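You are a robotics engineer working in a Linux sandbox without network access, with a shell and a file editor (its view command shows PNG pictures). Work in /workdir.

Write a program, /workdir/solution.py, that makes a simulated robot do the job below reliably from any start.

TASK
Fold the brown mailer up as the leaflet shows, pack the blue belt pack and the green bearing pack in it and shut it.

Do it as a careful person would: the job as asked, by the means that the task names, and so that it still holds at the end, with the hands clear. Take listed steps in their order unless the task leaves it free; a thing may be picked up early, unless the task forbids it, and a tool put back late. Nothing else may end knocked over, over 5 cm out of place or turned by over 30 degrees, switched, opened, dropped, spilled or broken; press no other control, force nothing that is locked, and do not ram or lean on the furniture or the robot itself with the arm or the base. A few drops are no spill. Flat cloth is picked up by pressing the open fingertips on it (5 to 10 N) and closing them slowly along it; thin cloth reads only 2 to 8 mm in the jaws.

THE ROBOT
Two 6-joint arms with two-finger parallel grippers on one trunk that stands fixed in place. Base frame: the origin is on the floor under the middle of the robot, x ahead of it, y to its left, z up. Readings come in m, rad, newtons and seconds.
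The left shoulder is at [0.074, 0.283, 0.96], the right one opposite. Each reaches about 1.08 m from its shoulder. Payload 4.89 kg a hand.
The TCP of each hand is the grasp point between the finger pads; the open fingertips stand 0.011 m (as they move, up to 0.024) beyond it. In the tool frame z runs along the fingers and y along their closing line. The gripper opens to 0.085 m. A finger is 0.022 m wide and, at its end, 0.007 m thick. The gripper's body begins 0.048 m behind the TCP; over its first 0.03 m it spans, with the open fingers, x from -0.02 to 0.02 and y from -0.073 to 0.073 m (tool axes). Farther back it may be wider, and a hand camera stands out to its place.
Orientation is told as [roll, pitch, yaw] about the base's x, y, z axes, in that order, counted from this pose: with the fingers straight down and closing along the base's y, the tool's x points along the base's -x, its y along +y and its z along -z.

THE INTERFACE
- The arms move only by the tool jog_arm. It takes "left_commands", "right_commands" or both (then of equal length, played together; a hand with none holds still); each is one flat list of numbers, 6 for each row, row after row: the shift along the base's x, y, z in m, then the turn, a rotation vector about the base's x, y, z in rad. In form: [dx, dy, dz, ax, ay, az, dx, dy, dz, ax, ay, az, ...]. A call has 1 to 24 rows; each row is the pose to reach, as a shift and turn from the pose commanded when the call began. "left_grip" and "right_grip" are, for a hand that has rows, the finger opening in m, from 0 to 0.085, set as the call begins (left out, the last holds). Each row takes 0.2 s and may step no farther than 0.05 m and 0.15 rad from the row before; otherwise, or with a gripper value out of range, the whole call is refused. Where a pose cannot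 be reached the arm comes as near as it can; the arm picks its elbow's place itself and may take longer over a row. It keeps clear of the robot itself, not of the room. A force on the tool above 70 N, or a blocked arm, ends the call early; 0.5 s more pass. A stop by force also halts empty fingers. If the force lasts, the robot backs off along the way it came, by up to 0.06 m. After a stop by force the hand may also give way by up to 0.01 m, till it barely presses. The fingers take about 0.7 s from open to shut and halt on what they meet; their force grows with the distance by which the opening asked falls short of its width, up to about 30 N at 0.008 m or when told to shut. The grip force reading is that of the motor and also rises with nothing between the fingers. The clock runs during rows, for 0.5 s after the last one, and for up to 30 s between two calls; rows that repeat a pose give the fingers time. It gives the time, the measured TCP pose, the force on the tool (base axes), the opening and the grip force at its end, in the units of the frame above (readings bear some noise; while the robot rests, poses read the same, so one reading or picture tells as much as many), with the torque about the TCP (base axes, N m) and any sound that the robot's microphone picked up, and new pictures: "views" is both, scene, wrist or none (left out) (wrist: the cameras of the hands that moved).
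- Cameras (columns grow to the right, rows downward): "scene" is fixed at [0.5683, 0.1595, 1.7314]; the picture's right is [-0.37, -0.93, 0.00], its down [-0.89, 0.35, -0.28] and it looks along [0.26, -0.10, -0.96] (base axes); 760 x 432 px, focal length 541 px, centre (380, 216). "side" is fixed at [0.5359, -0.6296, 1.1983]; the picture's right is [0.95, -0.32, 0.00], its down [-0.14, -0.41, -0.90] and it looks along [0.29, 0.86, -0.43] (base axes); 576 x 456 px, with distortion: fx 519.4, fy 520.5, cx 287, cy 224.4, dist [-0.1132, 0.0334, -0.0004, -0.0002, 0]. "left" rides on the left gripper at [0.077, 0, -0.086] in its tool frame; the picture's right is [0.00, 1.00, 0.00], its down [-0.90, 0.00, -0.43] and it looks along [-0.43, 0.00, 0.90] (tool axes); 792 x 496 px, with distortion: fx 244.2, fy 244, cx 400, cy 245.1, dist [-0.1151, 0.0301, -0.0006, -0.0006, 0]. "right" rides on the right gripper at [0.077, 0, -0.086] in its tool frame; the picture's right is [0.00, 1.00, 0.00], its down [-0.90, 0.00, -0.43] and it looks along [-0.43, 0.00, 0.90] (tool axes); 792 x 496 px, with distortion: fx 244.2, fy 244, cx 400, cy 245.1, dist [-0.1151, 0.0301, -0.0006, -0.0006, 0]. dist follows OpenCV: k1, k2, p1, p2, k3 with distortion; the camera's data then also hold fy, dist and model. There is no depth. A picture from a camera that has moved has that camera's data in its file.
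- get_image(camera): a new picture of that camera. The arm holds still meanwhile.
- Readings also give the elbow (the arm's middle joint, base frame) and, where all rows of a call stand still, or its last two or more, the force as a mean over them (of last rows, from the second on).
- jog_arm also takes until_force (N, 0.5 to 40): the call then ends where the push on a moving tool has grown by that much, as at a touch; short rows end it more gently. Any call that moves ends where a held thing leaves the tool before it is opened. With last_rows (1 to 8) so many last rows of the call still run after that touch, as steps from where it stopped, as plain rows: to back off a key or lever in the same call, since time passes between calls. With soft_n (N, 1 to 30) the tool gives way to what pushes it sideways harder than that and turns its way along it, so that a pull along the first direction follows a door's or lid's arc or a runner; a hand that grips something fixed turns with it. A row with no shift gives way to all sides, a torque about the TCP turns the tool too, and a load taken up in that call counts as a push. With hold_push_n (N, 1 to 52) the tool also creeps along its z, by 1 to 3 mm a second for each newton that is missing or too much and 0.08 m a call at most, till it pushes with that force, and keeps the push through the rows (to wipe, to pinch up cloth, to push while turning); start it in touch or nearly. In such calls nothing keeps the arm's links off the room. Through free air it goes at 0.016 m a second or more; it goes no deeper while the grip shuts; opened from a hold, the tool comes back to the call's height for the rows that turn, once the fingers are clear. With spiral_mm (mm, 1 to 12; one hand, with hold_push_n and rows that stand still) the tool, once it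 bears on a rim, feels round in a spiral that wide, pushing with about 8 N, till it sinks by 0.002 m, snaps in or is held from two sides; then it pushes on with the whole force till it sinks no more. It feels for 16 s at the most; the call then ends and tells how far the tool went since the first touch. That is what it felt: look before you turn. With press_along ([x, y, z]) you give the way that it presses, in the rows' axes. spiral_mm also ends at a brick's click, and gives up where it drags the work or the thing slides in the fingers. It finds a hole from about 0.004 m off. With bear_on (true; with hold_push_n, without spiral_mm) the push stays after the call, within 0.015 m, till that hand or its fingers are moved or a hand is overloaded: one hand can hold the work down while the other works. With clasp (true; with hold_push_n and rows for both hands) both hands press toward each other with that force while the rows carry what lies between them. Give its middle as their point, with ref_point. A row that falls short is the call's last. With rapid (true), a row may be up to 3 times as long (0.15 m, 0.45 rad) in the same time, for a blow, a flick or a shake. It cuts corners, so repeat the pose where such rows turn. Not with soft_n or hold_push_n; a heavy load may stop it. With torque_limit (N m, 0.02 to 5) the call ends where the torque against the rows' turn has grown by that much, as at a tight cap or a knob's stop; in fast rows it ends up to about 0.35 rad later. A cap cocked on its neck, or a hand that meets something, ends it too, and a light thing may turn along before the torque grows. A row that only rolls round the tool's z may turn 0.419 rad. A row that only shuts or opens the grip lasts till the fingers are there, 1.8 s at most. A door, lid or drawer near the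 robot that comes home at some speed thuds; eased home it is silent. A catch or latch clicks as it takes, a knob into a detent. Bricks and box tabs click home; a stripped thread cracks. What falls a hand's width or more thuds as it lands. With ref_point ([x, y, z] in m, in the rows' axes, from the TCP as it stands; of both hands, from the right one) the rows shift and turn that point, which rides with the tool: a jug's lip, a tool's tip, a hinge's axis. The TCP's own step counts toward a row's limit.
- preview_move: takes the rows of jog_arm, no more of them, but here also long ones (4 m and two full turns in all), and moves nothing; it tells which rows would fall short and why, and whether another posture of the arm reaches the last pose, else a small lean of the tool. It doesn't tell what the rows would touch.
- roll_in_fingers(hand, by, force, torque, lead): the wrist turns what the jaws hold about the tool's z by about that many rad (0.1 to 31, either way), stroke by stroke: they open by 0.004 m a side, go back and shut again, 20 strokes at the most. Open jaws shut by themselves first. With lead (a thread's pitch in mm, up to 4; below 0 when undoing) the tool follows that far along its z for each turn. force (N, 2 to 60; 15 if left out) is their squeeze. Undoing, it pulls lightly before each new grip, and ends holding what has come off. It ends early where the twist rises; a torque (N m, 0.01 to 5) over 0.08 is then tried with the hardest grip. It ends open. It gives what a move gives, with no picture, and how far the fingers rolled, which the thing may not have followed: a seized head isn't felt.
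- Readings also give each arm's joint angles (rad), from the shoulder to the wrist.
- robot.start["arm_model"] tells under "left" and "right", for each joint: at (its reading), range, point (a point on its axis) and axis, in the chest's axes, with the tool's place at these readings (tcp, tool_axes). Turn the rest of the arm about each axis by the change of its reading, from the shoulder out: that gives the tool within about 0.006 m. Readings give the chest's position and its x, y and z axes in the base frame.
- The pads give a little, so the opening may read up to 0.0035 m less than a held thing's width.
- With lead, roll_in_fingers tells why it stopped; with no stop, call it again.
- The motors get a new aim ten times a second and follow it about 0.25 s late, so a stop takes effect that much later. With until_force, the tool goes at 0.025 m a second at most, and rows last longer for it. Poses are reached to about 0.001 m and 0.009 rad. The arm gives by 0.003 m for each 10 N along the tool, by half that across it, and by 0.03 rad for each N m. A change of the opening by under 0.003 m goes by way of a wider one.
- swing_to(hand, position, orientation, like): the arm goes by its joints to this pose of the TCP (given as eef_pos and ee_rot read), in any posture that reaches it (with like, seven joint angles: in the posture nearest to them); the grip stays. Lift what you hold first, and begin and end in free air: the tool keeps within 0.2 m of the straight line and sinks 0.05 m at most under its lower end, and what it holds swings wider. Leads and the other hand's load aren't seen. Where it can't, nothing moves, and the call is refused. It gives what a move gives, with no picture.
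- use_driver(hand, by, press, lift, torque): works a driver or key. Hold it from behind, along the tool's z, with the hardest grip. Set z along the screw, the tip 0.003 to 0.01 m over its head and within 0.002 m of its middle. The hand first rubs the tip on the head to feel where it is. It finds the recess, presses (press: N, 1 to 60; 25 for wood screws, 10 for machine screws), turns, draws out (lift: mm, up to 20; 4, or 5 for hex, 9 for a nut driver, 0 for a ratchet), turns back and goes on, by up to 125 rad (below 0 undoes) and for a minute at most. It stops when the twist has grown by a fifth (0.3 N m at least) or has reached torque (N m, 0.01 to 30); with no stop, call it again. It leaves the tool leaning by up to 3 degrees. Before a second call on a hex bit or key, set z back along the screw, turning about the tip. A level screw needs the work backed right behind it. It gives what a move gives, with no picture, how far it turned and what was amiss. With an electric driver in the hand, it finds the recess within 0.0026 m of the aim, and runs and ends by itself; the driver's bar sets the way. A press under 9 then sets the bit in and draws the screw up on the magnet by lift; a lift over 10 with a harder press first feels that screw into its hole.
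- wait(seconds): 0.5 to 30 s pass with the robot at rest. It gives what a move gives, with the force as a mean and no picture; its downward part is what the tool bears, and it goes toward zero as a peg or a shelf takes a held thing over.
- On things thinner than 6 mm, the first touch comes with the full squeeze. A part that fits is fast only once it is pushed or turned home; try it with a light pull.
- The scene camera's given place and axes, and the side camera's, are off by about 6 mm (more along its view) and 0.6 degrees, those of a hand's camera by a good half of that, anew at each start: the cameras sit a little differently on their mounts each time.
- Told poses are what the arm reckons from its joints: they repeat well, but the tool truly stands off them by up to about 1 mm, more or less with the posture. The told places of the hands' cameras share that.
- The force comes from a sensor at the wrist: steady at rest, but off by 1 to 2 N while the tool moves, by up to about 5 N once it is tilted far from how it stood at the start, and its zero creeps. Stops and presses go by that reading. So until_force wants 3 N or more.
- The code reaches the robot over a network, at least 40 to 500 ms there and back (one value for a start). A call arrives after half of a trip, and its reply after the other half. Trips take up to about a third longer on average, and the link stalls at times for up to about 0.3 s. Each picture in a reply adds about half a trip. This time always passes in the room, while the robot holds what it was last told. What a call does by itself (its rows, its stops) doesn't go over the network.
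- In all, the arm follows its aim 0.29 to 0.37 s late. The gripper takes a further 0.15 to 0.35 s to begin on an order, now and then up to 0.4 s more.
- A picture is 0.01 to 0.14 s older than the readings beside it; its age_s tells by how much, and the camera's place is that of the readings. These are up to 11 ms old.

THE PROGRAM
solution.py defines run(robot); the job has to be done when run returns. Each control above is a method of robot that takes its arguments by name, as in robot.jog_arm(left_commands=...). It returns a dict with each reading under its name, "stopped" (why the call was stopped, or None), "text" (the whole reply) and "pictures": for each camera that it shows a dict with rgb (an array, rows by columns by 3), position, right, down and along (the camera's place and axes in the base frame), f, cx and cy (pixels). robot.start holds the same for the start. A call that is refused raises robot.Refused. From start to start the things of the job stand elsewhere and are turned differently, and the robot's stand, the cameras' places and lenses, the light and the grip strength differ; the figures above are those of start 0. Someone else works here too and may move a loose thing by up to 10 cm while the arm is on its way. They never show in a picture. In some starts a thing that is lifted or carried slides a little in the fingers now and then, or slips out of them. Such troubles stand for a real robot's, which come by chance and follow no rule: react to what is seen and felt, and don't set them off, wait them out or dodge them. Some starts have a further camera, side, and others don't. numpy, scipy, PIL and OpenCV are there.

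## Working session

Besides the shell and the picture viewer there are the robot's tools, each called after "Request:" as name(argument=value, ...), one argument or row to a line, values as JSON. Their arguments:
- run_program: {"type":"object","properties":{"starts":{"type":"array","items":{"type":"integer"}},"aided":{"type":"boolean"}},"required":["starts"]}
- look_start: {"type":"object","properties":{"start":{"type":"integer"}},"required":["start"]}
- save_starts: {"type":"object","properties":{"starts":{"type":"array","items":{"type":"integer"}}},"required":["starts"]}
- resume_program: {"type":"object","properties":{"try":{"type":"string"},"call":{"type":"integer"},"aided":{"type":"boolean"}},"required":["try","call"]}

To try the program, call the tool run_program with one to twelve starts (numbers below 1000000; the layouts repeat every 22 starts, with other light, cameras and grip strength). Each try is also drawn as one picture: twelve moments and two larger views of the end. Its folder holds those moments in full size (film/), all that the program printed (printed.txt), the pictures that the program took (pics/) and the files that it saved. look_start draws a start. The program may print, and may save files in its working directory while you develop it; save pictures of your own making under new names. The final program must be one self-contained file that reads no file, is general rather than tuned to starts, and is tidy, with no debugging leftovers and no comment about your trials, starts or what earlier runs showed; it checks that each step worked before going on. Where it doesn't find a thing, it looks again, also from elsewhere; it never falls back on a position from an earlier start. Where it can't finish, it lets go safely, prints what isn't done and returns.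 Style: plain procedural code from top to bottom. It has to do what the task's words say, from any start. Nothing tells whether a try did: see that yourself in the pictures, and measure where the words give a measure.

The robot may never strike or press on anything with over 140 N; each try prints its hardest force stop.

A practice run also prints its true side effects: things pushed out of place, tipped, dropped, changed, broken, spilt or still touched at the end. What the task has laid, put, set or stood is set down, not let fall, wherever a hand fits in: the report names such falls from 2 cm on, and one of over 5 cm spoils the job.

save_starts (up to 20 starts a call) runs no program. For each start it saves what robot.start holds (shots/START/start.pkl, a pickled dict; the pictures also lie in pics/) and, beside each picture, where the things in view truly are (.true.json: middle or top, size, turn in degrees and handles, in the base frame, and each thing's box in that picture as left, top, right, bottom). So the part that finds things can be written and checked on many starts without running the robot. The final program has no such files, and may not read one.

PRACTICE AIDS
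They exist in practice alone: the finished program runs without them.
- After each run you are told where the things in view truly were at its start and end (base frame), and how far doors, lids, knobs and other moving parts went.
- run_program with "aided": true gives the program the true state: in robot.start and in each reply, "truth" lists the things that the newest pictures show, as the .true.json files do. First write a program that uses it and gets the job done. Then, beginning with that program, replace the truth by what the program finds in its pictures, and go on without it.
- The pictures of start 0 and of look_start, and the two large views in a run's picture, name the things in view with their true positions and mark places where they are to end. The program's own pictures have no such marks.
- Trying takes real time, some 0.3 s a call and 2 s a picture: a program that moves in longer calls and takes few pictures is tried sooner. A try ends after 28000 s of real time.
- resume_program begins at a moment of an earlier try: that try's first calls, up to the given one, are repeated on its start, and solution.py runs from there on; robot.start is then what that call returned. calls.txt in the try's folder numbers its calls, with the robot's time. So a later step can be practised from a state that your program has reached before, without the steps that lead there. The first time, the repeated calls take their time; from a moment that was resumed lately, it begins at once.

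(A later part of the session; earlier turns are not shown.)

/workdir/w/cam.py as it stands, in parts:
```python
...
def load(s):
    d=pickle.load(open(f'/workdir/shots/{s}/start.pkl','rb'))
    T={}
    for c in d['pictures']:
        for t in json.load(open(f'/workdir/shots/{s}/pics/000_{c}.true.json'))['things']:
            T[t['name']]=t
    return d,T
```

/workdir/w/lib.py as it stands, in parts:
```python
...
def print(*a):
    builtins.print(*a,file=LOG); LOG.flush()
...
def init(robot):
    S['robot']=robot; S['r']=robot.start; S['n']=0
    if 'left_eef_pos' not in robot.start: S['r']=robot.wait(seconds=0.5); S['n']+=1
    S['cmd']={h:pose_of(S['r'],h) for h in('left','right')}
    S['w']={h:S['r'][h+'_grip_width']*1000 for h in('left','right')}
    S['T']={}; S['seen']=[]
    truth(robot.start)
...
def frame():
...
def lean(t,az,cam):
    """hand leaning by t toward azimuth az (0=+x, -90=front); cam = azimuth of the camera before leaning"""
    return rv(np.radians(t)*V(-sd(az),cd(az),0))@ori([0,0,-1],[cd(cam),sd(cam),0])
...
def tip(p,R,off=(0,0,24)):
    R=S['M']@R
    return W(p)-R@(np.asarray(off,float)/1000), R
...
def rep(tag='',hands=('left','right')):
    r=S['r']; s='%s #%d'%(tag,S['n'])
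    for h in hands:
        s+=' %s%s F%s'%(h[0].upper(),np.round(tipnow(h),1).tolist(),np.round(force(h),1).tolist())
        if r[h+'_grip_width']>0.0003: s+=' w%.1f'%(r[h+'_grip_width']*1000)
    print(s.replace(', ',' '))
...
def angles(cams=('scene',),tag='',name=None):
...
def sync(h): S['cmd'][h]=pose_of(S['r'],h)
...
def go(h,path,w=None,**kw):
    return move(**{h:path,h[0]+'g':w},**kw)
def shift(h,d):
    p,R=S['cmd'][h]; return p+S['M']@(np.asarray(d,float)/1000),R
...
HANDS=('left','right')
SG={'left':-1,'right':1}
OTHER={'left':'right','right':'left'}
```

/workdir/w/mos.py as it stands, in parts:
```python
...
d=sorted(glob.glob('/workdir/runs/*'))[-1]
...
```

```bash
cd /workdir; ./lg 037_start11 '^pinch' | cut -c1-220; ./lg 037_start3 '^pinch' | cut -c1-220
```

```text
/workdir/runs/037_start11
pinch #85 R[91.3 8.8 30.2] F[-0.3 -0.3 -1.8] w3.2
drag #86 R[90.3 9.1 12.7] F[1.8 -3.4 27.7] w3.2
   A  #87 [0, 6, 2] -88.0 0 bw=92 fw=92
   A rest #90 [1, 5, 1] -88.0 0 bw=75 fw=83
   A  #91 [1, 5, 1] -88.0 0 bw=75 fw=83
drag #93 R[90.0 6.0 21.0] F[-0.3 -3.9 15.5] w3.2
drag #94 R[89.9 5.5 13.2] F[-0.2 -3.6 12.6] w3.2
ease #95 R[90.0 5.7 13.9] F[-0.7 -1.5 1.7] w3.2
   A  #96 [-1, -1, 2] -87.0 1 bw=84 fw=92
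lid #98 L[-30.1 136.5 51.8] F[-2.2 0.1 0.3]
   A  #99 [-1, 1, 2] -87.0 1 bw=84 fw=92 l=-96
   A rest #101 [0, 1, 2] -87.0 0 bw=84 fw=92 l=-54
   A  #103 [0, 1, 2] -87.0 0 bw=84 fw=92 l=-54
over #105 L[-81.5 -4.3 45.8] F[-4.1 0.9 1.5] w59.7 R[90.4 5.0 13.4] F[0.0 0.4 0.8] w3.2
   A  #106 [0, -1, 1] -87.0 0 bw=84 fw=91 liw=12 lwt=73
C100 #108 L[-73.8 -4.4 41.2] F[-2.4 -0.2 0.8] w56.0
   A  #109 [0, -1, 1] -87.0 0 bw=84 fw=91 liw=10 lwt=86
C120 #111 L[-74.8 -4.6 34.8] F[-0.7 -0.6 0.9] w45.5
   A  #112 [0, -1, 1] -87.0 0 bw=84 fw=91 liw=28 lwt=89
C135 #114 L[-75.4 -4.5 25.5] F[0.2 0.7 -0.1] w42.9
   A  #115 [0, -1, 1] -87.0 0 bw=84 fw=91 liw=44 lwt=89
C150 #117 L[-77.9 -4.2 15.7] F[-0.5 -0.4 -0.3] w36.0
   A  #118 [0, 0, 1] -87.0 0 bw=84 fw=91 liw=59 lwt=89
C165 #120 L[-83.7 -4.5 12.7] F[0.2 0.8 -2.1] w24.1
   A  #121 [0, 0, 2] -87.0 0 bw=84 fw=91 liw=75 lwt=89
shut #122 L[-89.8 -4.4 14.6] F[-3.7 0.7 -1.9] w9.3 R[90.5 4.7 13.3] F[-0.4 0.0 1.6] w3.2
   A  #123 [0, 0, 1] -87.0 0 bw=84 fw=91 liw=110 lwt=70
loose #124 L[-89.7 -4.4 12.9] F[-1.8 -2.8 13.7] w9.3
   A  #125 [1, 0, 1] -87.0 0 bw=84 fw=91 liw=107 lwt=73
   A open #127 [1, 0, 1] -87.0 0 bw=84 fw=91 liw=106 lwt=73
   A free #130 [0, 0, 1] -87.0 0 bw=84 fw=91 liw=105 lwt=74
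   !!#131 heard: click, click
press #132 L[-87.6 -0.6 60.6] F[1.6 -6.0 24.2]
   A  #133 [0, 0, 2] -87.0 0 bw=84 fw=91 liw=93 lwt=88
   A off #135 [0, 0, 2] -87.0 0 bw=84 fw=91 liw=92 lwt=87
roll #139 L[-90.1 -0.2 12.9] F[-0.2 -0.9 7.2] w9.6 R[90.5 4.7 13.3] F[-0.4 0.5 -2.3] w2.9
   A  #143 [0, 0, 2] -87.0 0 bw=84 fw=91 liw=94 lwt=87 l=-54
lift #145 R[118.1 -40.9 94.5] F[1.3 -1.1 -2.7]
   A  #146 [0, 3, 3] -86.0 1 bw=84 fw=91 liw=94 lwt=87 riw=4 rwt=5
   A rest #148 [0, 2, 2] -87.0 0 bw=84 fw=91 liw=94 lwt=87 l=-54
   A  #150 [0, 1, 2] -87.0 0 bw=84 fw=91 liw=94 lwt=87 l=-54
over #152 L[-90.5 -0.9 13.0] F[-0.0 1.1 4.7] w9.3 R[81.7 -4.6 47.2] F[2.5 2.3 0.8] w59.7
   A  #153 [0, 0, 1] -87.0 0 bw=84 fw=91 liw=94 lwt=87 riw=10 rwt=73
C100 #155 R[73.5 -4.1 42.5] F[1.2 0.8 0.6] w56.0
   A  #156 [0, 0, 1] -87.0 0 bw=84 fw=91 liw=94 lwt=87 riw=9 rwt=86
C120 #158 R[75.1 -4.7 36.4] F[-0.8 0.5 0.8] w46.1
   A  #159 [0, 0, 1] -87.0 0 bw=84 fw=91 liw=94 lwt=87 riw=23 rwt=92
C135 #161 R[75.7 -5.0 27.1] F[-0.7 -0.1 1.0] w42.3
   A  #162 [0, 0, 1] -87.0 0 bw=85 fw=91 liw=94 lwt=87 riw=38 rwt=94
C150 #164 R[78.2 -4.7 17.3] F[-1.1 0.3 -0.7] w35.7
   A  #165 [0, 0, 1] -87.0 0 bw=85 fw=91 liw=94 lwt=87 riw=54 rwt=94
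C165 #167 R[83.2 -4.2 14.1] F[-2.4 -0.2 -0.9] w24.9
   A  #168 [1, 1, 2] -87.0 0 bw=85 fw=91 liw=94 lwt=87 riw=69 rwt=93
shut #169 L[-90.3 -0.8 13.0] F[-0.1 -1.0 6.2] w9.3 R[90.3 -4.5 16.2] F[3.0 0.0 -0.1] w9.3
   A  #170 [0, 0, 2] -87.0 0 bw=85 fw=91 liw=94 lwt=87 riw=109 rwt=71
loose #171 R[89.7 -3.9 13.3] F[2.2 -2.6 10.6] w9.3
   A  #172 [0, 0, 1] -87.0 0 bw=85 fw=91 liw=94 lwt=87 riw=102 rwt=79
   A open #174 [0, 0, 2] -87.0 0 bw=85 fw=91 liw=94 lwt=87 riw=100 rwt=79
   A free #177 [0, 0, 2] -87.0 0 bw=85 fw=91 liw=94 lwt=87 riw=100 rwt=79
   !!#178 heard: click, click
press #179 R[86.6 -0.6 60.0] F[0.6 -5.2 25.4]
   A  #180 [0, 0, 2] -87.0 0 bw=85 fw=91 liw=94 lwt=87 riw=88 rwt=92
   A off #182 [0, 0, 2] -87.0 0 bw=85 fw=91 liw=94 lwt=87 riw=88 rwt=91
   A  #189 [0, 36, 1] -87.0 0 bw=85 fw=91 liw=94 lwt=86 riw=88 rwt=91
   A  #192 [0, 0, 1] -87.0 0 bw=85 fw=91 liw=94 lwt=86 riw=88 rwt=91
press #195 R[99.2 -29.2 57.4] F[1.4 -1.5 17.6]
astride #196 L[0.0 176.9 124.5] F[-1.9 0.4 -0.9] w60.0
   A  #197 [-1, 0, 1] -87.0 0 bw=85 fw=91 l=-53 riw=88 rwt=91
raised #198 L[0.3 33.3 168.8] F[-0.5 2.2 0.8] w60.3
   A  #199 [-1, -1, 1] -87.0 0 bw=91 fw=91 lwt=86 l=-5 riw=88 rwt=91 tf=5
pinch #200 L[0.0 59.5 163.7] F[0.2 -0.8 -0.1] w3.2
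   A  #201 [-3, -3, 1] -85.0 0 bw=91 fw=91 lwt=86 l=-5 riw=88 rwt=91 tf=3
bent #202 L[-1.5 150.5 113.4] F[-5.8 2.5 12.1] w3.2
   A  #203 [-3, -2, 1] -86.0 0 bw=89 fw=91 l=-60 riw=88 rwt=91 tf=117
up #204 L[-4.6 9.0 156.9] F[-14.6 -0.5 3.5] w3.2
   A  #205 [-8, 3, 3] -84.0 2 bw=91 fw=91 lwt=95 l=28 riw=88 RW=14 rwt=91 tf=50
   A rest #209 [-8, 19, 2] -86.0 0 bw=91 fw=91 lwt=95 l=7 riw=88 RW=33 rwt=91 tf=54
   off right 24
   A  #215 [-8, 19, 2] -86.0 0 bw=91 fw=91 liw=84 lwt=95 riw=88 RW=33 rwt=91 tf=54
   A  #218 [0, 0, 2] -86.0 0 bw=91 fw=91 liw=84 lwt=95 riw=88 RW=33 rwt=91
mid #219 L[-80.1 36.4 111.5] F[-4.6 -0.4 0.0] w31.9 R[80.0 36.0 119.9] F[3.8 2.5 -0.4] w31.9
   A  #221 [1, -35, 2] -86.0 0 bw=91 liw=84 lwt=95 l=11 riw=88 rwt=91 tf=54
   !!#222 stopped in row 5 (left hand): the force on the tool passed its limit at 88 N (the readings are from after the stop); the commanded pose is now the measured one
HARD #222 L[-76.7 39.2 112.6] F[-2.2 0.5 -0.3] w37.1 R[77.9 40.2 122.2] F[3.0 3.1 -0.5] w31.9
   A hard #225 [1, -35, 2] -83.0 0 bw=91 liw=84 lwt=95 l=9 riw=88 rwt=91 tf=54
FAILED hard stop
/workdir/runs/037_start3
pinch #85 R[91.0 8.8 29.4] F[0.3 -0.9 0.1] w3.2
drag #86 R[89.5 8.6 10.2] F[-0.7 -2.0 26.7] w3.2
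   A  #87 [-1, 5, 2] -88.0 0 bw=92 fw=92
   A rest #90 [0, 5, 1] -87.0 0 bw=72 fw=80
   A  #91 [0, 5, 1] -87.0 0 bw=72 fw=80
drag #93 R[90.4 6.3 20.8] F[1.1 -2.7 17.3] w3.2
drag #94 R[90.5 5.8 14.0] F[1.3 -5.2 16.7] w3.2
ease #95 R[90.9 5.9 14.5] F[0.0 -1.8 2.9] w3.2
   A  #96 [-1, 0, 2] -86.0 1 bw=79 fw=87
lid #98 L[-30.2 137.3 51.9] F[1.8 0.1 3.0]
   A  #99 [-1, 1, 2] -87.0 1 bw=79 fw=87 l=-91
   A rest #101 [-1, 1, 2] -87.0 0 bw=79 fw=87 l=-50
   A  #103 [-1, 1, 2] -87.0 0 bw=79 fw=87 l=-50
over #105 L[-81.1 -3.3 46.7] F[-1.4 -1.0 2.2] w59.6 R[92.1 4.7 14.2] F[0.2 -0.3 2.9] w3.2
   A  #106 [1, 0, 1] -86.0 0 bw=79 fw=87 lbe=96 liw=17 lwt=68
C100 #108 L[-73.2 -4.3 42.4] F[0.8 -0.3 2.6] w55.6
   A  #109 [1, 0, 1] -86.0 0 bw=79 fw=87 lbe=97 liw=23 lwt=74
C120 #111 L[-74.6 -4.4 35.7] F[0.9 -1.9 2.8] w46.0
   A  #112 [1, 0, 1] -87.0 0 bw=79 fw=87 liw=50 lwt=69
C135 #114 L[-75.6 -3.8 26.5] F[1.3 0.1 2.1] w42.0
   A  #115 [1, 0, 1] -87.0 0 bw=79 fw=87 liw=69 lwt=66
C150 #117 L[-77.4 -3.9 16.4] F[1.7 0.1 0.9] w35.6
   A  #118 [1, 0, 1] -87.0 0 bw=79 fw=87 liw=87 lwt=62
C165 #120 L[-83.2 -4.4 13.1] F[0.5 0.9 0.9] w23.6
   A  #121 [0, 0, 1] -87.0 0 bw=80 fw=87 liw=106 lwt=58
shut #122 L[-88.9 -3.3 13.9] F[-1.1 0.1 -0.9] w9.2 R[92.2 4.2 13.3] F[1.0 -0.4 1.8] w3.2
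   A  #123 [1, 1, 2] -87.0 1 bw=80 fw=88 liw=120 lwt=59
loose #124 L[-89.2 -3.2 9.7] F[-0.3 1.5 6.1] w9.6
   A  #125 [1, 1, 2] -87.0 0 bw=81 fw=88 liw=120 lwt=59
   A open #127 [0, 1, 2] -87.0 0 bw=81 fw=88 liw=113 lwt=55
   A free #130 [1, 1, 2] -87.0 0 bw=81 fw=88 liw=69 low=52 lwt=39
press #132 L[-85.4 0.8 62.6] F[1.6 -4.6 24.7]
   A  #133 [1, 1, 2] -87.0 0 bw=81 fw=88 liw=80 low=52 lwt=38
   A off #135 [1, 1, 2] -87.0 0 bw=81 fw=88 liw=69 low=51 lwt=38
FAILED no click
```

```bash
cd /workdir; ls runs/037_start11 | tail -30; ls runs/037_start11/film; tail -5 runs/037_start11/calls.txt | cut -c1-400; cat w/mos.py
```

```text
d174_right.png
d177_right.png
d180_right.png
d182_right.png
d188_left.png
d189_right.png
d191_left.png
d192_right.png
d197_left.png
d199_left.png
d201_left.png
d203_left.png
d205_left.png
d209_left.png
d214_left.png
d215_right.png
d217_left.png
d218_right.png
d220_left.png
d221_right.png
d223_scene.png
d224_left.png
d225_right.png
data.pkl
film
film.png
log.txt
pics
printed.txt
solution.py
00_0s.png
01_27s.png
02_51s.png
03_75s.png
04_103s.png
05_136s.png
06_165s.png
07_207s.png
08_259s.png
09_322s.png
10_381s.png
11_435s.png
221 430.1 s get_image
222 432.2 s jog_arm
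223 432.7 s get_image
224 433.4 s get_image
225 434.2 s get_image
import sys,cv2,numpy as np,glob
d=sorted(glob.glob('/workdir/runs/*'))[-1]
a=sys.argv[1:]
if a and a[0][:1]=='@': d=glob.glob('/workdir/runs/'+a[0][1:]+'*')[0]; a=a[1:]
ims=[]
for n in a:
    f=sorted(glob.glob(d+'/'+n+'.png')+glob.glob(n if n[0]=='/' else '/none'))
    for g in f:
        i=cv2.imread(g); i=cv2.resize(i,(660,414)) if len(a)>1 or len(f)>1 else i
        cv2.putText(i,g.split('/')[-1],(5,18),0,0.55,(0,0,255),2); ims.append(i)
while len(ims)%2 and len(ims)>1: ims.append(ims[0]*0)
cv2.imwrite('/tmp/m.png',ims[0] if len(ims)==1 else np.vstack([np.hstack(ims[i:i+2]) for i in range(0,len(ims),2)]))
```

```bash
cd /workdir; python3 w/mos.py @037_start11 d203_left d205_left d209_left d217_left d218_right d220_left d221_right d223_scene
```

```text
(no output)
```

View /tmp/m.png

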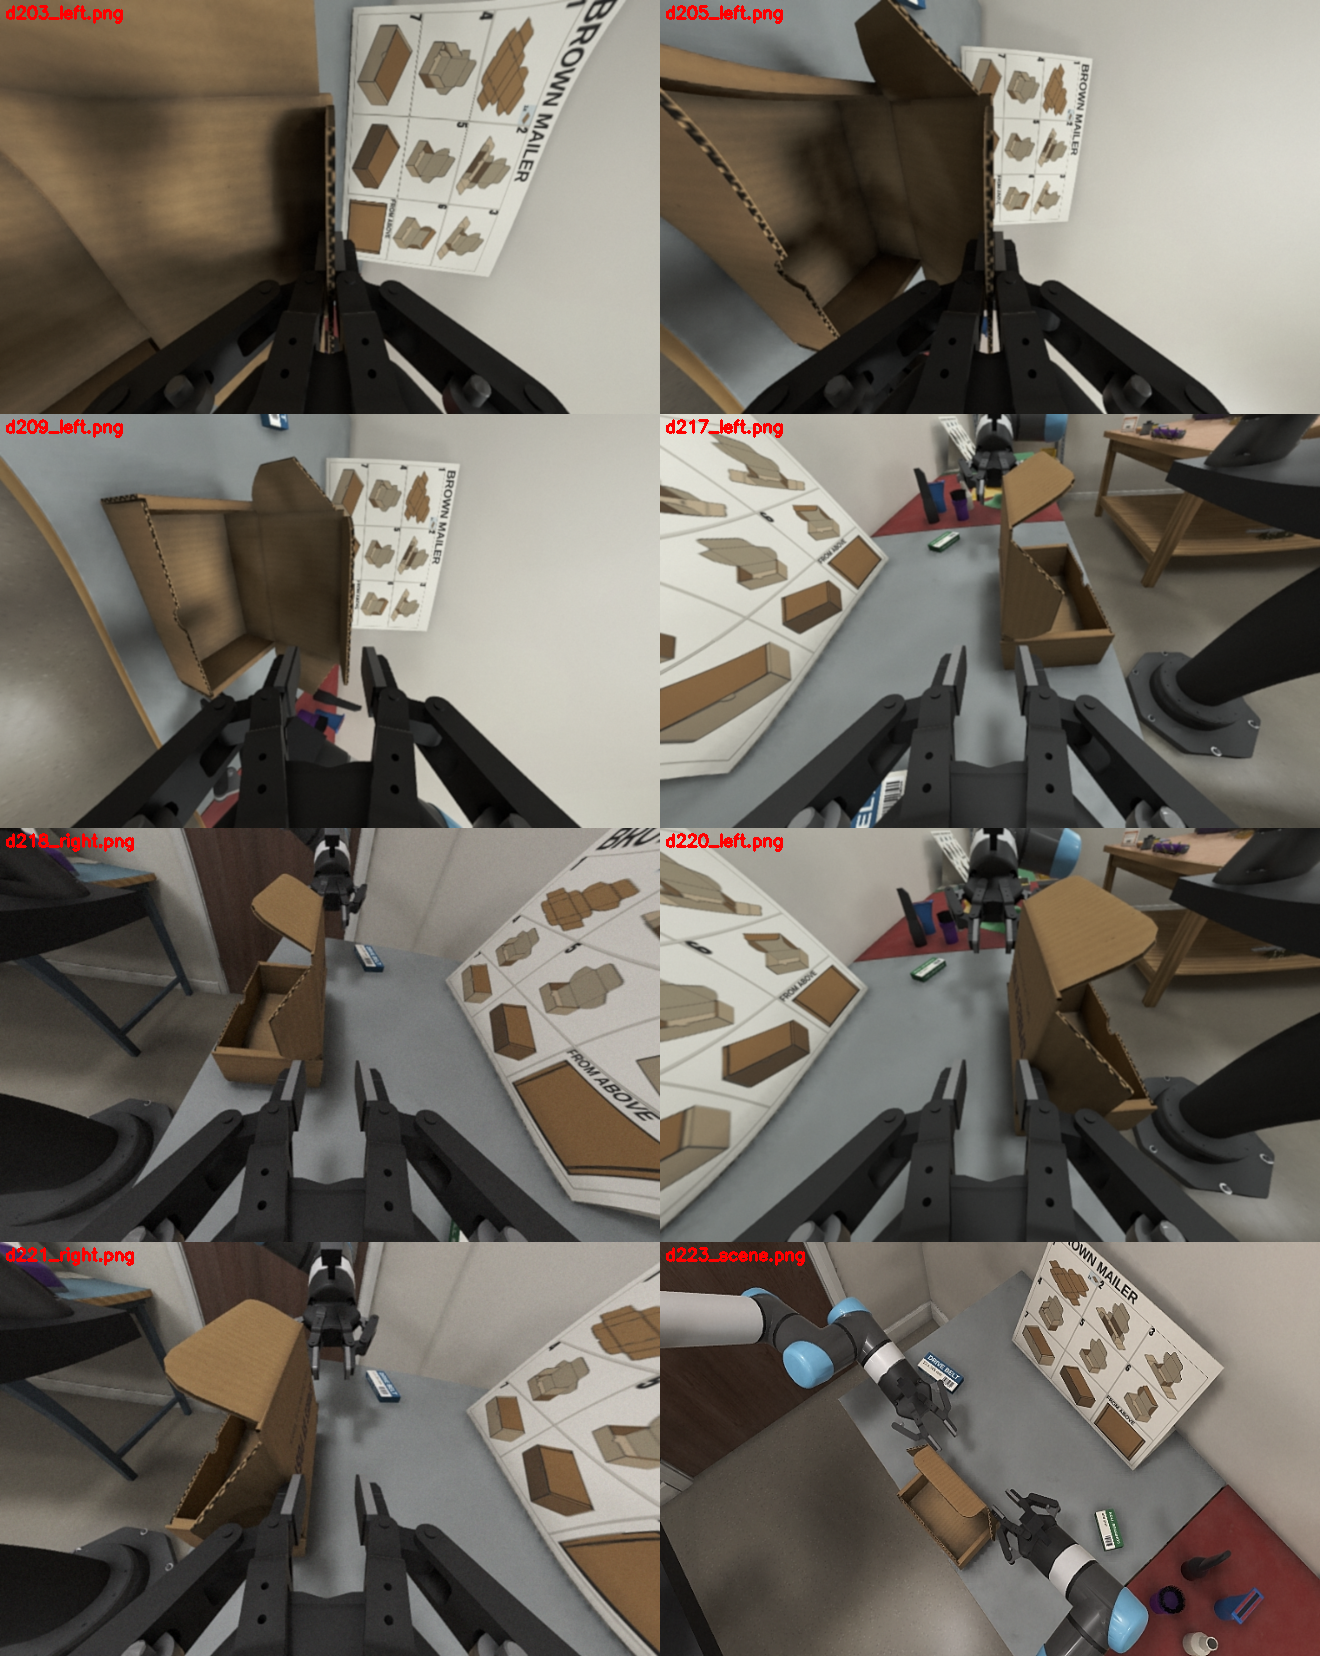

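```bash
cd /workdir
cat > w/r.py <<'E'
def palm(h):
    s=SG[h]
    Q=lambda y,z,t: tip([s*89.5,y,z],lean(t,-90,-90))
    go(h,Q(-4,16,15),13,hold=3); angles((h,),'loose')
    go(h,[Q(18,27,38)],step=0.008,astep=0.08,hold=1); rep('tilt'); angles((h,),'tilt')
    go(h,Q(18,9,38),until_force=8); rep('touch'); angles((h,),'touch')
    go(h,shift(h,[0,0,0]),hold=8,hold_push_n=30,press_along=[0,0,-1]); sync(h); rep('press'); angles((h,OTHER[h]),'press')
    go(h,shift(h,[0,0,12]),30,hold=3); angles((h,),'open')
def run(robot):
    init(robot); angles(HANDS); frame()
    try: palm('left')
    except (SystemError,SystemExit) as e: print('FAILED',e)
E
./mk
```

```text
(no output)
```

Request:
resume_program(
  try="037_start3",
  call=122,
  aided=true,
)

```text
start 3: the program ran to its end; ended at 221 s after 13 calls; force stops 0; side effects: mailer right front ear is still touched; mailer right back ear is still touched; mailer left roll is still touched; mailer left inner is still touched; picture: runs/038_start3/film.png
truly, at the start (base frame, m): brown mailer middle [0.745, 0.05, 0.741], turned -90.0 degrees; blue belt pack middle [0.836, 0.354, 0.748], turned -87.0 degrees; brown mailer inside top [0.749, 0.05, 0.743], turned -90.0 degrees; green bearing pack middle [0.858, -0.163, 0.748], turned -85.0 degrees; green cloth middle [0.738, -0.399, 0.755], its own corners [[0.784, -0.355, 0.741], [0.672, -0.386, 0.741], [0.655, -0.457, 0.741], [0.863, -0.426, 0.741]], 30% lying open; brown mailer left inner wall middle [0.745, 0.236, 0.741], turned to 0.0 degrees (shut 90.0, open 0.0); brown mailer right inner wall middle [0.746, -0.137, 0.741], turned to 0.0 degrees (shut 90.0, open 0.0); brown mailer left wall top middle [0.745, 0.205, 0.741], turned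 to 0.0 degrees (shut 90.0, open 0.0); brown mailer right wall top middle [0.746, -0.105, 0.741], turned to 0.0 degrees (shut 90.0, open 0.0); purple dusting nozzle middle [0.902, -0.305, 0.779], turned -90.0 degrees; brown mailer left outer wall middle [0.745, 0.172, 0.741], turned to -0.0 degrees (shut 90.0, open 0.0); brown mailer right front ear middle [0.661, -0.065, 0.741], turned to -0.0 degrees (shut 90.0, open 0.0); brown mailer left front ear middle [0.661, 0.164, 0.741], turned to -0.0 degrees (shut 90.0, open 0.0); brown mailer right outer wall middle [0.746, -0.073, 0.741], turned to -0.0 degrees (shut 90.0, open 0.0); white narrow nozzle middle [0.902, -0.395, 0.782], turned -90.0 degrees; brown mailer left back ear middle [0.829, 0.165, 0.741], turned to 0.0 degrees (shut 90.0, open 0.0)
truly, at the end (base frame, m): brown mailer middle [0.651, 0.101, 0.742], turned -89.0 degrees; blue belt pack middle [0.836, 0.354, 0.748], turned -87.0 degrees; brown mailer inside top [0.655, 0.101, 0.743], turned -89.0 degrees; green bearing pack middle [0.858, -0.163, 0.748], turned -85.0 degrees; brown mailer left outer wall middle [0.648, 0.194, 0.771], turned to 89.6 degrees (shut 90.0, open 0.0); brown mailer left inner wall middle [0.648, 0.183, 0.775], turned to 104.7 degrees (shut 90.0, open 0.0); brown mailer right front ear middle [0.62, 0.01, 0.77], turned to 89.6 degrees (shut 90.0, open 0.0); brown mailer left front ear middle [0.616, 0.19, 0.77], turned to 89.5 degrees (shut 90.0, open 0.0); brown mailer left wall top middle [0.648, 0.192, 0.801], turned to 63.3 degrees (shut 90.0, open 0.0); brown mailer left back ear middle [0.684, 0.192, 0.773], turned to 89.5 degrees (shut 90.0, open 0.0); brown mailer right outer wall middle [0.653, -0.021, 0.742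], turned to 0.9 degrees (shut 90.0, open 0.0); brown mailer right back ear middle [0.688, 0.012, 0.773], turned to 89.8 degrees (shut 90.0, open 0.0); brown mailer right wall top middle [0.654, -0.054, 0.743], turned to 0.1 degrees (shut 90.0, open 0.0); brown mailer right inner wall middle [0.655, -0.086, 0.743], turned to -0.0 degrees (shut 90.0, open 0.0); brown mailer front wall middle [0.593, 0.1, 0.77], turned to 88.3 degrees (shut 90.0, open 0.0); brown mailer back wall middle [0.711, 0.102, 0.771], turned to 81.9 degrees (shut 90.0, open 0.0)
truly, parts that move: brown mailer left inner wall turns from 90 (shut) to 0 (open) degrees: 0 at the start, 0 to 120.1 on the way, 104.7 at the end; brown mailer right inner wall turns from 90 (shut) to 0 (open) degrees: 0 at the start, 0 to 0 on the way, -0 at the end; brown mailer left wall top turns from 90 (shut) to 0 (open) degrees: 0 at the start, 0 to 73.8 on the way, 63.3 at the end; brown mailer right wall top turns from 90 (shut) to 0 (open) degrees: 0 at the start, 0 to 0.1 on the way, 0.1 at the end; brown mailer left outer wall turns from 90 (shut) to 0 (open) degrees: -0 at the start, -0 to 90.4 on the way, 89.6 at the end; brown mailer right front ear turns from 90 (shut) to 0 (open) degrees: -0 at the start, -16.7 to 155.8 on the way, 89.6 at the end; brown mailer left front ear turns from 90 (shut) to 0 (open) degrees: -0 at the start, -16.7 to 160.6 on the way, 89.5 at the end; brown mailer right outer wall turns from 90 (shut) to 0 (open) degrees: -0 at the start, -0 to 0.9 on the way, 0.9 at the end
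```

```bash
cd /workdir; ./lg
```

```text
/workdir/runs/038_start3
   A  #2 [0, 0, 2] -87.0 1 bw=81 fw=88 liw=120 lwt=59
   A loose #4 [-1, 0, 3] -87.0 1 bw=81 fw=88 liw=119 lwt=56
tilt #5 L[-89.5 17.0 27.2] F[3.8 -1.3 0.1] w13.2 R[90.8 4.0 12.9] F[-1.8 0.6 0.3] w3.2
   A tilt #6 [0, 4, 2] -89.0 1 bw=81 fw=88 liw=120 lwt=56
touch #7 L[-88.8 16.5 13.9] F[2.8 0.7 2.4] w13.2 R[91.0 3.8 12.8] F[-0.4 -0.7 -0.5] w2.8
   A touch #8 [0, 3, 2] -89.0 0 bw=81 fw=88 liw=120 lwt=56
press #9 L[-89.0 16.1 11.6] F[2.2 -1.7 30.9] w13.2 R[91.0 3.5 12.9] F[-0.5 -0.4 0.0] w3.2
   A press #11 [0, 2, 2] -89.0 0 bw=82 fw=88 liw=111 lwt=65
   A open #13 [0, 3, 2] -89.0 0 bw=82 fw=88 liw=105 lwt=63
```

```bash
cd /workdir; cat > w/r.py <<'E'
def palm(h):
    s=SG[h]; o=OTHER[h]
    Q=lambda y,z,t: tip([s*89.5,y,z],lean(t,-90,-90))
    go(h,Q(-4,16,15),13,hold=3)
    go(h,[Q(10,27,30),Q(30,34,48)],step=0.008,astep=0.08,hold=1); rep('tilt')
    go(h,Q(30,9,48),until_force=8); rep('touch'); angles((h,),'touch')
    go(h,shift(h,[0,0,0]),hold=4,hold_push_n=25,press_along=[0,0,-1]); sync(h); rep('press'); angles((h,),'press')
    go(h,shift(h,[0,0,0]),hold=2,hold_push_n=25,press_along=[0,0,-1],bear_on=True); sync(h)
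    go(o,shift(o,[0,0,0]),20,hold=3); rep('free'); angles((h,),'free')
    go(h,shift(h,[0,0,0]),hold=8,hold_push_n=45,press_along=[0,0,-1]); sync(h); rep('press'); angles((h,OTHER[h]),'press')
    go(h,shift(h,[0,0,20]),30,hold=3); angles((h,),'open')
def run(robot):
    init(robot); angles(HANDS); frame()
    try: palm('left')
    except (SystemError,SystemExit) as e: print('FAILED',e)
E
./mk
```

```text
(no output)
```

Request:
resume_program(
  try="037_start3",
  call=122,
  aided=true,
)

```text
start 3: the program ran to its end; ended at 226 s after 16 calls; force stops 0; side effects: mailer left roll is still touched; mailer left inner is still touched; picture: runs/039_start3/film.png
truly, at the start (base frame, m): brown mailer middle [0.745, 0.05, 0.741], turned -90.0 degrees; blue belt pack middle [0.836, 0.354, 0.748], turned -87.0 degrees; brown mailer inside top [0.749, 0.05, 0.743], turned -90.0 degrees; green bearing pack middle [0.858, -0.163, 0.748], turned -85.0 degrees; green cloth middle [0.738, -0.399, 0.755], its own corners [[0.784, -0.355, 0.741], [0.672, -0.386, 0.741], [0.655, -0.457, 0.741], [0.863, -0.426, 0.741]], 30% lying open; brown mailer left inner wall middle [0.745, 0.236, 0.741], turned to 0.0 degrees (shut 90.0, open 0.0); brown mailer right inner wall middle [0.746, -0.137, 0.741], turned to 0.0 degrees (shut 90.0, open 0.0); brown mailer left wall top middle [0.745, 0.205, 0.741], turned to 0.0 degrees (shut 90.0, open 0.0); brown mailer right wall top middle [0.746, -0.105, 0.741], turned to 0.0 degrees (shut 90.0, open 0.0); purple dusting nozzle middle [0.902, -0.305, 0.779], turned -90.0 degrees; brown mailer left outer wall middle [0.745, 0.172, 0.741], turned to -0.0 degrees (shut 90.0, open 0.0); brown mailer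 right front ear middle [0.661, -0.065, 0.741], turned to -0.0 degrees (shut 90.0, open 0.0); brown mailer left front ear middle [0.661, 0.164, 0.741], turned to -0.0 degrees (shut 90.0, open 0.0); brown mailer right outer wall middle [0.746, -0.073, 0.741], turned to -0.0 degrees (shut 90.0, open 0.0); white narrow nozzle middle [0.902, -0.395, 0.782], turned -90.0 degrees; brown mailer left back ear middle [0.829, 0.165, 0.741], turned to 0.0 degrees (shut 90.0, open 0.0)
truly, at the end (base frame, m): brown mailer middle [0.653, 0.101, 0.742], turned -89.0 degrees; blue belt pack middle [0.836, 0.354, 0.748], turned -87.0 degrees; brown mailer inside top [0.657, 0.102, 0.743], turned -89.0 degrees; green bearing pack middle [0.858, -0.163, 0.748], turned -85.0 degrees; brown mailer left outer wall middle [0.651, 0.195, 0.771], turned to 89.4 degrees (shut 90.0, open 0.0); brown mailer left inner wall middle [0.651, 0.182, 0.775], turned to 100.7 degrees (shut 90.0, open 0.0); brown mailer left wall top middle [0.651, 0.192, 0.801], turned to 65.9 degrees (shut 90.0, open 0.0); brown mailer right front ear middle [0.618, 0.008, 0.772], turned to 82.1 degrees (shut 90.0, open 0.0); brown mailer left back ear middle [0.687, 0.192, 0.772], turned to 89.4 degrees (shut 90.0, open 0.0); brown mailer left front ear middle [0.615, 0.191, 0.772], turned to 89.4 degrees (shut 90.0, open 0.0); brown mailer right outer wall middle [0.655, -0.021, 0.742], turned to 0.7 degrees (shut 90.0, open 0.0); brown mailer right back ear middle [0.69, 0.009, 0.772], turned to 83.3 degrees (shut 90.0, open 0.0); brown mailer right wall top middle [0.655, -0.053, 0.742], turned to 0.1 degrees (shut 90.0, open 0.0); brown mailer right inner wall middle [0.656, -0.085, 0.743], turned to 0.0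 degrees (shut 90.0, open 0.0); brown mailer front wall middle [0.592, 0.1, 0.77], turned to 82.0 degrees (shut 90.0, open 0.0); brown mailer back wall middle [0.713, 0.103, 0.771], turned to 81.9 degrees (shut 90.0, open 0.0)
truly, parts that move: brown mailer left inner wall turns from 90 (shut) to 0 (open) degrees: 0 at the start, 0 to 120.4 on the way, 100.7 at the end; brown mailer right inner wall turns from 90 (shut) to 0 (open) degrees: 0 at the start, 0 to 0 on the way, 0 at the end; brown mailer left wall top turns from 90 (shut) to 0 (open) degrees: 0 at the start, 0 to 70.7 on the way, 65.9 at the end; brown mailer right wall top turns from 90 (shut) to 0 (open) degrees: 0 at the start, 0 to 0.1 on the way, 0.1 at the end; brown mailer left outer wall turns from 90 (shut) to 0 (open) degrees: -0 at the start, -0 to 90.4 on the way, 89.4 at the end; brown mailer right front ear turns from 90 (shut) to 0 (open) degrees: -0 at the start, -0 to 89.6 on the way, 82.1 at the end; brown mailer left front ear turns from 90 (shut) to 0 (open) degrees: -0 at the start, -0 to 89.9 on the way, 89.4 at the end; brown mailer right outer wall turns from 90 (shut) to 0 (open) degrees: -0 at the start, -0 to 0.9 on the way, 0.7 at the end
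```

```bash
cd /workdir; ./lg
```

```text
/workdir/runs/039_start3
   A  #2 [0, 0, 2] -87.0 1 bw=81 fw=88 liw=120 lwt=59
tilt #4 L[-89.2 28.3 35.6] F[5.1 -1.3 0.1] w13.2 R[90.8 4.1 12.9] F[-2.4 0.6 -0.5] w3.2
touch #5 L[-89.3 28.5 23.8] F[3.2 -0.2 1.7] w13.2 R[90.8 4.1 12.8] F[-0.7 0.3 -0.4] w3.2
   A touch #6 [0, 4, 2] -89.0 0 bw=81 fw=88 liw=119 lwt=57
press #7 L[-89.2 28.1 21.9] F[3.1 -1.4 24.0] w13.2 R[90.8 3.7 12.8] F[-1.0 0.1 0.1] w3.2
   A press #8 [0, 3, 2] -89.0 0 bw=81 fw=88 liw=115 lwt=62
free #10 L[-89.2 28.1 21.1] F[3.7 -0.8 23.4] w13.2 R[90.9 3.3 13.0] F[0.4 -0.8 0.2] w20.0
   A free #11 [0, 4, 2] -89.0 0 bw=82 fw=82 liw=109 lwt=68
press #12 L[-89.2 27.3 19.5] F[1.6 -2.5 47.0] w12.8 R[90.9 3.1 13.5] F[0.1 -1.1 -0.5] w20.0
   A press #14 [0, 4, 2] -89.0 0 bw=83 fw=83 liw=106 lwt=71
   A open #16 [0, 5, 2] -89.0 0 bw=82 fw=82 liw=101 lwt=66
```

```bash
cd /workdir; cat > w/r.py <<'E'
def palm(h):
    s=SG[h]; o=OTHER[h]
    Q=lambda y,z,t: tip([s*89.5,y,z],lean(t,-90,-90))
    go(h,Q(-4,16,15),13,hold=3)
    go(h,[Q(10,27,30),Q(30,34,48)],step=0.008,astep=0.08,hold=1); rep('tilt')
    go(h,Q(30,9,48),until_force=8); rep('touch')
    go(h,shift(h,[0,0,0]),7,hold=3); rep('snug'); angles((h,),'snug')
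    go(h,shift(h,[0,0,0]),hold=4,hold_push_n=25,press_along=[0,0,-1],bear_on=True); sync(h); rep('press'); angles((h,),'press')
    go(o,shift(o,[0,0,0]),20,hold=3); rep('free'); angles((h,),'free')
    go(h,shift(h,[0,0,0]),hold=8,hold_push_n=45,press_along=[0,0,-1]); sync(h); rep('press'); angles((h,),'press')
    go(h,shift(h,[0,0,10]),40,hold=3); angles((h,),'open')
def run(robot):
    init(robot); angles(HANDS); frame()
    try: palm('left')
    except (SystemError,SystemExit) as e: print('FAILED',e)
E
./mk
```

```text
(no output)
```

Request:
resume_program(
  try="037_start3",
  call=122,
  aided=true,
)

```text
start 3: the program ran to its end; ended at 227 s after 15 calls; force stops 0; side effects: mailer left roll is still touched; picture: runs/040_start3/film.png
truly, at the start (base frame, m): brown mailer middle [0.745, 0.05, 0.741], turned -90.0 degrees; blue belt pack middle [0.836, 0.354, 0.748], turned -87.0 degrees; brown mailer inside top [0.749, 0.05, 0.743], turned -90.0 degrees; green bearing pack middle [0.858, -0.163, 0.748], turned -85.0 degrees; green cloth middle [0.738, -0.399, 0.755], its own corners [[0.784, -0.355, 0.741], [0.672, -0.386, 0.741], [0.655, -0.457, 0.741], [0.863, -0.426, 0.741]], 30% lying open; brown mailer left inner wall middle [0.745, 0.236, 0.741], turned to 0.0 degrees (shut 90.0, open 0.0); brown mailer right inner wall middle [0.746, -0.137, 0.741], turned to 0.0 degrees (shut 90.0, open 0.0); brown mailer left wall top middle [0.745, 0.205, 0.741], turned to 0.0 degrees (shut 90.0, open 0.0); brown mailer right wall top middle [0.746, -0.105, 0.741], turned to 0.0 degrees (shut 90.0, open 0.0); purple dusting nozzle middle [0.902, -0.305, 0.779], turned -90.0 degrees; brown mailer left outer wall middle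 [0.745, 0.172, 0.741], turned to -0.0 degrees (shut 90.0, open 0.0); brown mailer right front ear middle [0.661, -0.065, 0.741], turned to -0.0 degrees (shut 90.0, open 0.0); brown mailer left front ear middle [0.661, 0.164, 0.741], turned to -0.0 degrees (shut 90.0, open 0.0); brown mailer right outer wall middle [0.746, -0.073, 0.741], turned to -0.0 degrees (shut 90.0, open 0.0); white narrow nozzle middle [0.902, -0.395, 0.782], turned -90.0 degrees; brown mailer left back ear middle [0.829, 0.165, 0.741], turned to 0.0 degrees (shut 90.0, open 0.0)
truly, at the end (base frame, m): brown mailer middle [0.652, 0.101, 0.742], turned -89.0 degrees; blue belt pack middle [0.836, 0.354, 0.748], turned -87.0 degrees; brown mailer inside top [0.656, 0.101, 0.743], turned -89.0 degrees; green bearing pack middle [0.858, -0.163, 0.748], turned -85.0 degrees; brown mailer left inner wall middle [0.65, 0.188, 0.772], turned to 95.7 degrees (shut 90.0, open 0.0); brown mailer left outer wall middle [0.65, 0.195, 0.771], turned to 90.0 degrees (shut 90.0, open 0.0); brown mailer right front ear middle [0.622, 0.007, 0.771], turned to 82.1 degrees (shut 90.0, open 0.0); brown mailer left wall top middle [0.65, 0.191, 0.8], turned to 84.7 degrees (shut 90.0, open 0.0); brown mailer left back ear middle [0.685, 0.192, 0.772], turned to 89.6 degrees (shut 90.0, open 0.0); brown mailer left front ear middle [0.617, 0.191, 0.77], turned to 89.6 degrees (shut 90.0, open 0.0); brown mailer right outer wall middle [0.656, -0.021, 0.743], turned to 0.8 degrees (shut 90.0, open 0.0); brown mailer right back ear middle [0.69, 0.01, 0.773], turned to 83.3 degrees (shut 90.0, open 0.0); brown mailer right wall top middle [0.656, -0.054, 0.743], turned to 0.1 degrees (shut 90.0, open 0.0); brown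 mailer front wall middle [0.595, 0.1, 0.77], turned to 87.9 degrees (shut 90.0, open 0.0); brown mailer right inner wall middle [0.657, -0.085, 0.744], turned to -0.0 degrees (shut 90.0, open 0.0); brown mailer back wall middle [0.712, 0.103, 0.771], turned to 83.8 degrees (shut 90.0, open 0.0)
truly, parts that move: brown mailer left inner wall turns from 90 (shut) to 0 (open) degrees: 0 at the start, 0 to 120.7 on the way, 95.7 at the end; brown mailer right inner wall turns from 90 (shut) to 0 (open) degrees: 0 at the start, 0 to 0 on the way, -0 at the end; brown mailer left wall top turns from 90 (shut) to 0 (open) degrees: 0 at the start, 0 to 84.7 on the way, 84.7 at the end; brown mailer right wall top turns from 90 (shut) to 0 (open) degrees: 0 at the start, 0 to 0.1 on the way, 0.1 at the end; brown mailer left outer wall turns from 90 (shut) to 0 (open) degrees: -0 at the start, -0 to 90.4 on the way, 90 at the end; brown mailer right front ear turns from 90 (shut) to 0 (open) degrees: -0 at the start, -0 to 89.6 on the way, 82.1 at the end; brown mailer left front ear turns from 90 (shut) to 0 (open) degrees: -0 at the start, -0 to 90 on the way, 89.6 at the end; brown mailer right outer wall turns from 90 (shut) to 0 (open) degrees: -0 at the start, -0 to 0.9 on the way, 0.8 at the end
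```

```bash
cd /workdir; ./lg
```

```text
/workdir/runs/040_start3
   A  #2 [0, 0, 2] -87.0 1 bw=81 fw=88 liw=120 lwt=59
tilt #4 L[-89.1 28.4 35.6] F[4.7 -1.2 -0.3] w13.2 R[90.8 4.1 12.9] F[-2.0 0.7 -0.5] w3.2
touch #5 L[-89.2 28.6 24.0] F[3.2 -0.7 2.0] w13.2 R[90.8 4.0 12.8] F[-0.5 -0.6 -0.2] w3.2
snug #6 L[-89.5 28.9 24.0] F[3.7 -1.8 0.6] w9.6 R[90.7 4.4 12.8] F[-1.1 1.4 0.6] w3.2
   A snug #7 [0, 4, 2] -89.0 0 bw=81 fw=88 liw=121 lwt=59
press #8 L[-89.0 29.0 23.2] F[1.6 -0.1 26.0] w10.0 R[90.7 3.8 12.6] F[-1.0 2.3 -0.5] w3.2
   A press #9 [0, 3, 2] -89.0 0 bw=81 fw=88 liw=119 lwt=61
free #10 L[-89.7 29.0 22.6] F[1.8 2.7 26.6] w10.0 R[91.0 3.3 13.2] F[0.1 -0.7 0.1] w20.0
   A free #11 [0, 4, 2] -88.0 0 bw=82 fw=88 liw=115 lwt=64
   !!#12 heard: click, click
press #12 L[-89.7 28.5 20.1] F[-0.4 -0.6 43.4] w10.4 R[91.0 3.0 13.4] F[-0.0 -0.9 -0.6] w20.0
   A press #13 [0, 4, 3] -88.0 1 bw=83 fw=88 liw=100 lwt=80
   A open #15 [0, 4, 2] -89.0 0 bw=84 fw=88 liw=96 lwt=85
```

```bash
cd /workdir
for r in 037_start11 037_start1; do grep -E "^   A" runs/$r/log.txt | sed -E 's/ (liw|lwt|riw|rwt|low|row|lbe|lfe|rbe|rfe)=-?[0-9]+//g' | awk '{$1="";print}' | awk 'NR<12 || NR%4==0' | cut -c1-120 | head -40; echo; done; grep -E "^   A|mid|^in|flat" runs/031*/log.txt | sed -E 's/ (liw|lwt|riw|rwt|low|row|lbe|lfe|rbe|rfe)=-?[0-9]+//g' | cut -c1-150
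```

```text
 #8 [0, -1, 2] -90.0 0
 seesaw #11 [0, -3, 11] -90.0 20
 held #17 [0, -2, 1] -91.0 0 bw=14 LW=36 l=5
 #20 [0, -3, 1] -90.0 0 bw=143 LW=26 l=-11
 rest #25 [0, -3, 1] -90.0 0 bw=75 LW=18
 #31 [0, 1, 1] -90.0 0 bw=75 fw=127 LW=18
 #33 [0, 1, 1] -89.0 0 bw=75 fw=144 LW=18
 top #35 [0, 1, 1] -89.0 0 bw=75 fw=144 LW=18
 rest #37 [0, 2, 1] -89.0 0 bw=74 fw=83 LW=18
 #40 [0, 0, 1] -89.0 0 bw=74 fw=76 LW=18
 rest #42 [0, 0, 1] -89.0 0 bw=74 fw=75 LW=18
 #45 [0, 1, 1] -88.0 0 bw=69 fw=75 RW=78
 rest #59 [0, 0, 1] -88.0 0 bw=70 fw=72 RW=47
 rest #69 [-1, 1, 1] -88.0 0 bw=68 fw=72 RW=47
 rest #79 [-1, 0, 1] -88.0 0 bw=75 fw=83 RW=47
 #91 [1, 5, 1] -88.0 0 bw=75 fw=83 RW=47
 #103 [0, 1, 2] -87.0 0 bw=84 fw=92 LW=44 l=-54 RW=47
 #115 [0, -1, 1] -87.0 0 bw=84 fw=91
 #125 [1, 0, 1] -87.0 0 bw=84 fw=91
 off #135 [0, 0, 2] -87.0 0 bw=84 fw=91 LW=44
 #150 [0, 1, 2] -87.0 0 bw=84 fw=91 LW=44 l=-54
 #162 [0, 0, 1] -87.0 0 bw=85 fw=91
 #172 [0, 0, 1] -87.0 0 bw=85 fw=91
 off #182 [0, 0, 2] -87.0 0 bw=85 fw=91 RW=47
 #199 [-1, -1, 1] -87.0 0 bw=91 fw=91 LW=44 l=-5 RW=46 tf=5
 rest #209 [-8, 19, 2] -86.0 0 bw=91 fw=91 LW=43 l=7 RW=33 tf=54
 hard #225 [1, -35, 2] -83.0 0 bw=91 LW=48 l=9 RW=40 tf=54

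 #8 [-1, -2, 2] -90.0 0
 seesaw #11 [0, -2, 11] -90.0 20
 held #17 [1, -1, 2] -90.0 2 bw=13 LW=33 l=4
 #20 [0, -2, 1] -90.0 0 bw=142 LW=27 l=-11
 rest #25 [0, -3, 1] -90.0 0 bw=70 LW=18
 #31 [1, 1, 1] -90.0 0 bw=70 fw=125 LW=18
 #33 [1, 1, 1] -90.0 0 bw=70 fw=143 LW=18
 top #35 [1, 1, 1] -89.0 0 bw=70 fw=144 LW=18
 rest #37 [1, 2, 1] -90.0 0 bw=70 fw=79 LW=18
 #40 [0, 0, 1] -90.0 0 bw=70 fw=73
 rest #42 [0, 0, 1] -90.0 0 bw=70 fw=72 LW=18
 #45 [-2, 3, 1] -87.0 0 bw=68 fw=72 RW=76
 rest #59 [0, 0, 1] -87.0 0 bw=66 fw=69 RW=47
 rest #69 [0, 1, 1] -87.0 0 bw=64 fw=69 RW=47
 rest #79 [0, 0, 1] -87.0 0 bw=70 fw=80 RW=47
 #91 [0, 2, 1] -86.0 0 bw=72 fw=80 RW=47
 #103 [-1, 0, 2] -86.0 0 bw=78 fw=86 LW=50 l=-48 RW=47
 #115 [1, 0, 1] -86.0 0 bw=78 fw=86
 #125 [0, 1, 2] -86.0 0 bw=81 fw=87
 off #135 [1, 2, 2] -86.0 0 bw=81 fw=87 LW=50

   A  #2 [0, 0, 1] -86.0 0 fw=87 LW=45 l=-14 RW=47 tf=64
   A  #7 [0, 0, 1] -86.0 0 bw=91 fw=87 LW=45 l=-14 RW=47 tf=64
mid #8 L[-80.4 58.5 123.8] F[-4.2 -1.3 -1.8] w32.0 R[80.8 58.4 122.9] F[1.0 0.2 -3.2] w32.0
   A  #10 [1, -1, 2] -86.0 0 bw=91 fw=87 LW=102 l=-14 RW=105 tf=64
in #11 L[-32.1 59.1 123.5] F[-1.1 -2.3 -1.4] w32.0 R[32.5 58.5 123.5] F[-1.0 0.7 -2.3] w32.4
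   A  #13 [1, 2, 1] -86.0 0 bw=91 fw=87 LW=144 l=-15 RW=144 tf=64
flat #14 L[-28.0 68.7 120.6] F[-2.5 -2.2 -1.5] w9.7 R[28.8 69.0 120.6] F[-0.7 0.9 -2.5] w9.7
   A  #16 [2, 2, 1] -86.0 0 bw=91 fw=87 LW=172 l=-15 RW=172 tf=64
   A rest #20 [-31, 8, 1] -80.0 0 bw=91 fw=87 LW=93 l=-16 RW=93 tf=64
```

```bash
cd /workdir; python3 - <<'E'
import pickle
D=pickle.load(open('runs/037_start11/data.pkl','rb'))
print([(d['n'],d['c'][0],d['where'][0].split(':')[0]) for d in D if 'both_look' in d['where'][0] or 'pull' in d['where'][0] or 'back_wall' in d['where'][0]])
print(D[0]['cam'].keys())
E
python3 w/mos.py @037_start11 d007_left d008_right d024_left d025_right d052_left d053_right d083_right d102_left; cat w/cam.py
```

```text
[(7, 'l', 'pull'), (8, 'r', 'pull'), (11, 'l', 'back_wall'), (17, 'r', 'back_wall'), (20, 'l', 'back_wall'), (24, 'l', 'back_wall'), (25, 'r', 'back_wall'), (50, 'l', 'both_look'), (51, 'r', 'both_look'), (82, 'l', 'both_look'), (83, 'r', 'both_look'), (102, 'l', 'both_look'), (103, 'r', 'both_look'), (142, 'l', 'both_look'), (143, 'r', 'both_look'), (149, 'l', 'both_look'), (150, 'r', 'both_look'), (188, 'l', 'both_look'), (189, 'r', 'both_look'), (191, 'l', 'both_look'), (192, 'r', 'both_look'), (214, 'l', 'both_look'), (215, 'r', 'both_look')]
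dict_keys(['position', 'right', 'down', 'along', 'f', 'cx', 'cy', 'fy', 'dist', 'model', 'age_s'])
import numpy as np, cv2, pickle, json
def project(cam, P):
    P=np.asarray(P,float)
    d=P-np.array(cam['position'])
    x=d@np.array(cam['right']); y=d@np.array(cam['down']); z=d@np.array(cam['along'])
    z=np.where(z<1e-4,1e-4,z)
    x=x/z;y=y/z
    if cam.get('dist') is not None:
        k1,k2,p1,p2,k3=cam['dist']
        r2=x*x+y*y
        g=1+k1*r2+k2*r2*r2+k3*r2**3
        x,y=x*g+2*p1*x*y+p2*(r2+2*x*x), y*g+p1*(r2+2*y*y)+2*p2*x*y
    return np.stack([cam['f']*x+cam['cx'],cam.get('fy',cam['f'])*y+cam['cy']],-1)
def ortho(cam, o, ex, ey, xr, yr, res):
    xs=np.arange(xr[0],xr[1],res); ys=np.arange(yr[1],yr[0],-res)
    X,Y=np.meshgrid(xs,ys)
    P=np.array(o)+X[...,None]*np.array(ex)+Y[...,None]*np.array(ey)
    uv=project(cam,P).astype(np.float32)
    return cv2.remap(cam['rgb'],uv[...,0],uv[...,1],cv2.INTER_CUBIC)
def load(s):
    d=pickle.load(open(f'/workdir/shots/{s}/start.pkl','rb'))
    T={}
    for c in d['pictures']:
        for t in json.load(open(f'/workdir/shots/{s}/pics/000_{c}.true.json'))['things']:
            T[t['name']]=t
    return d,T
```

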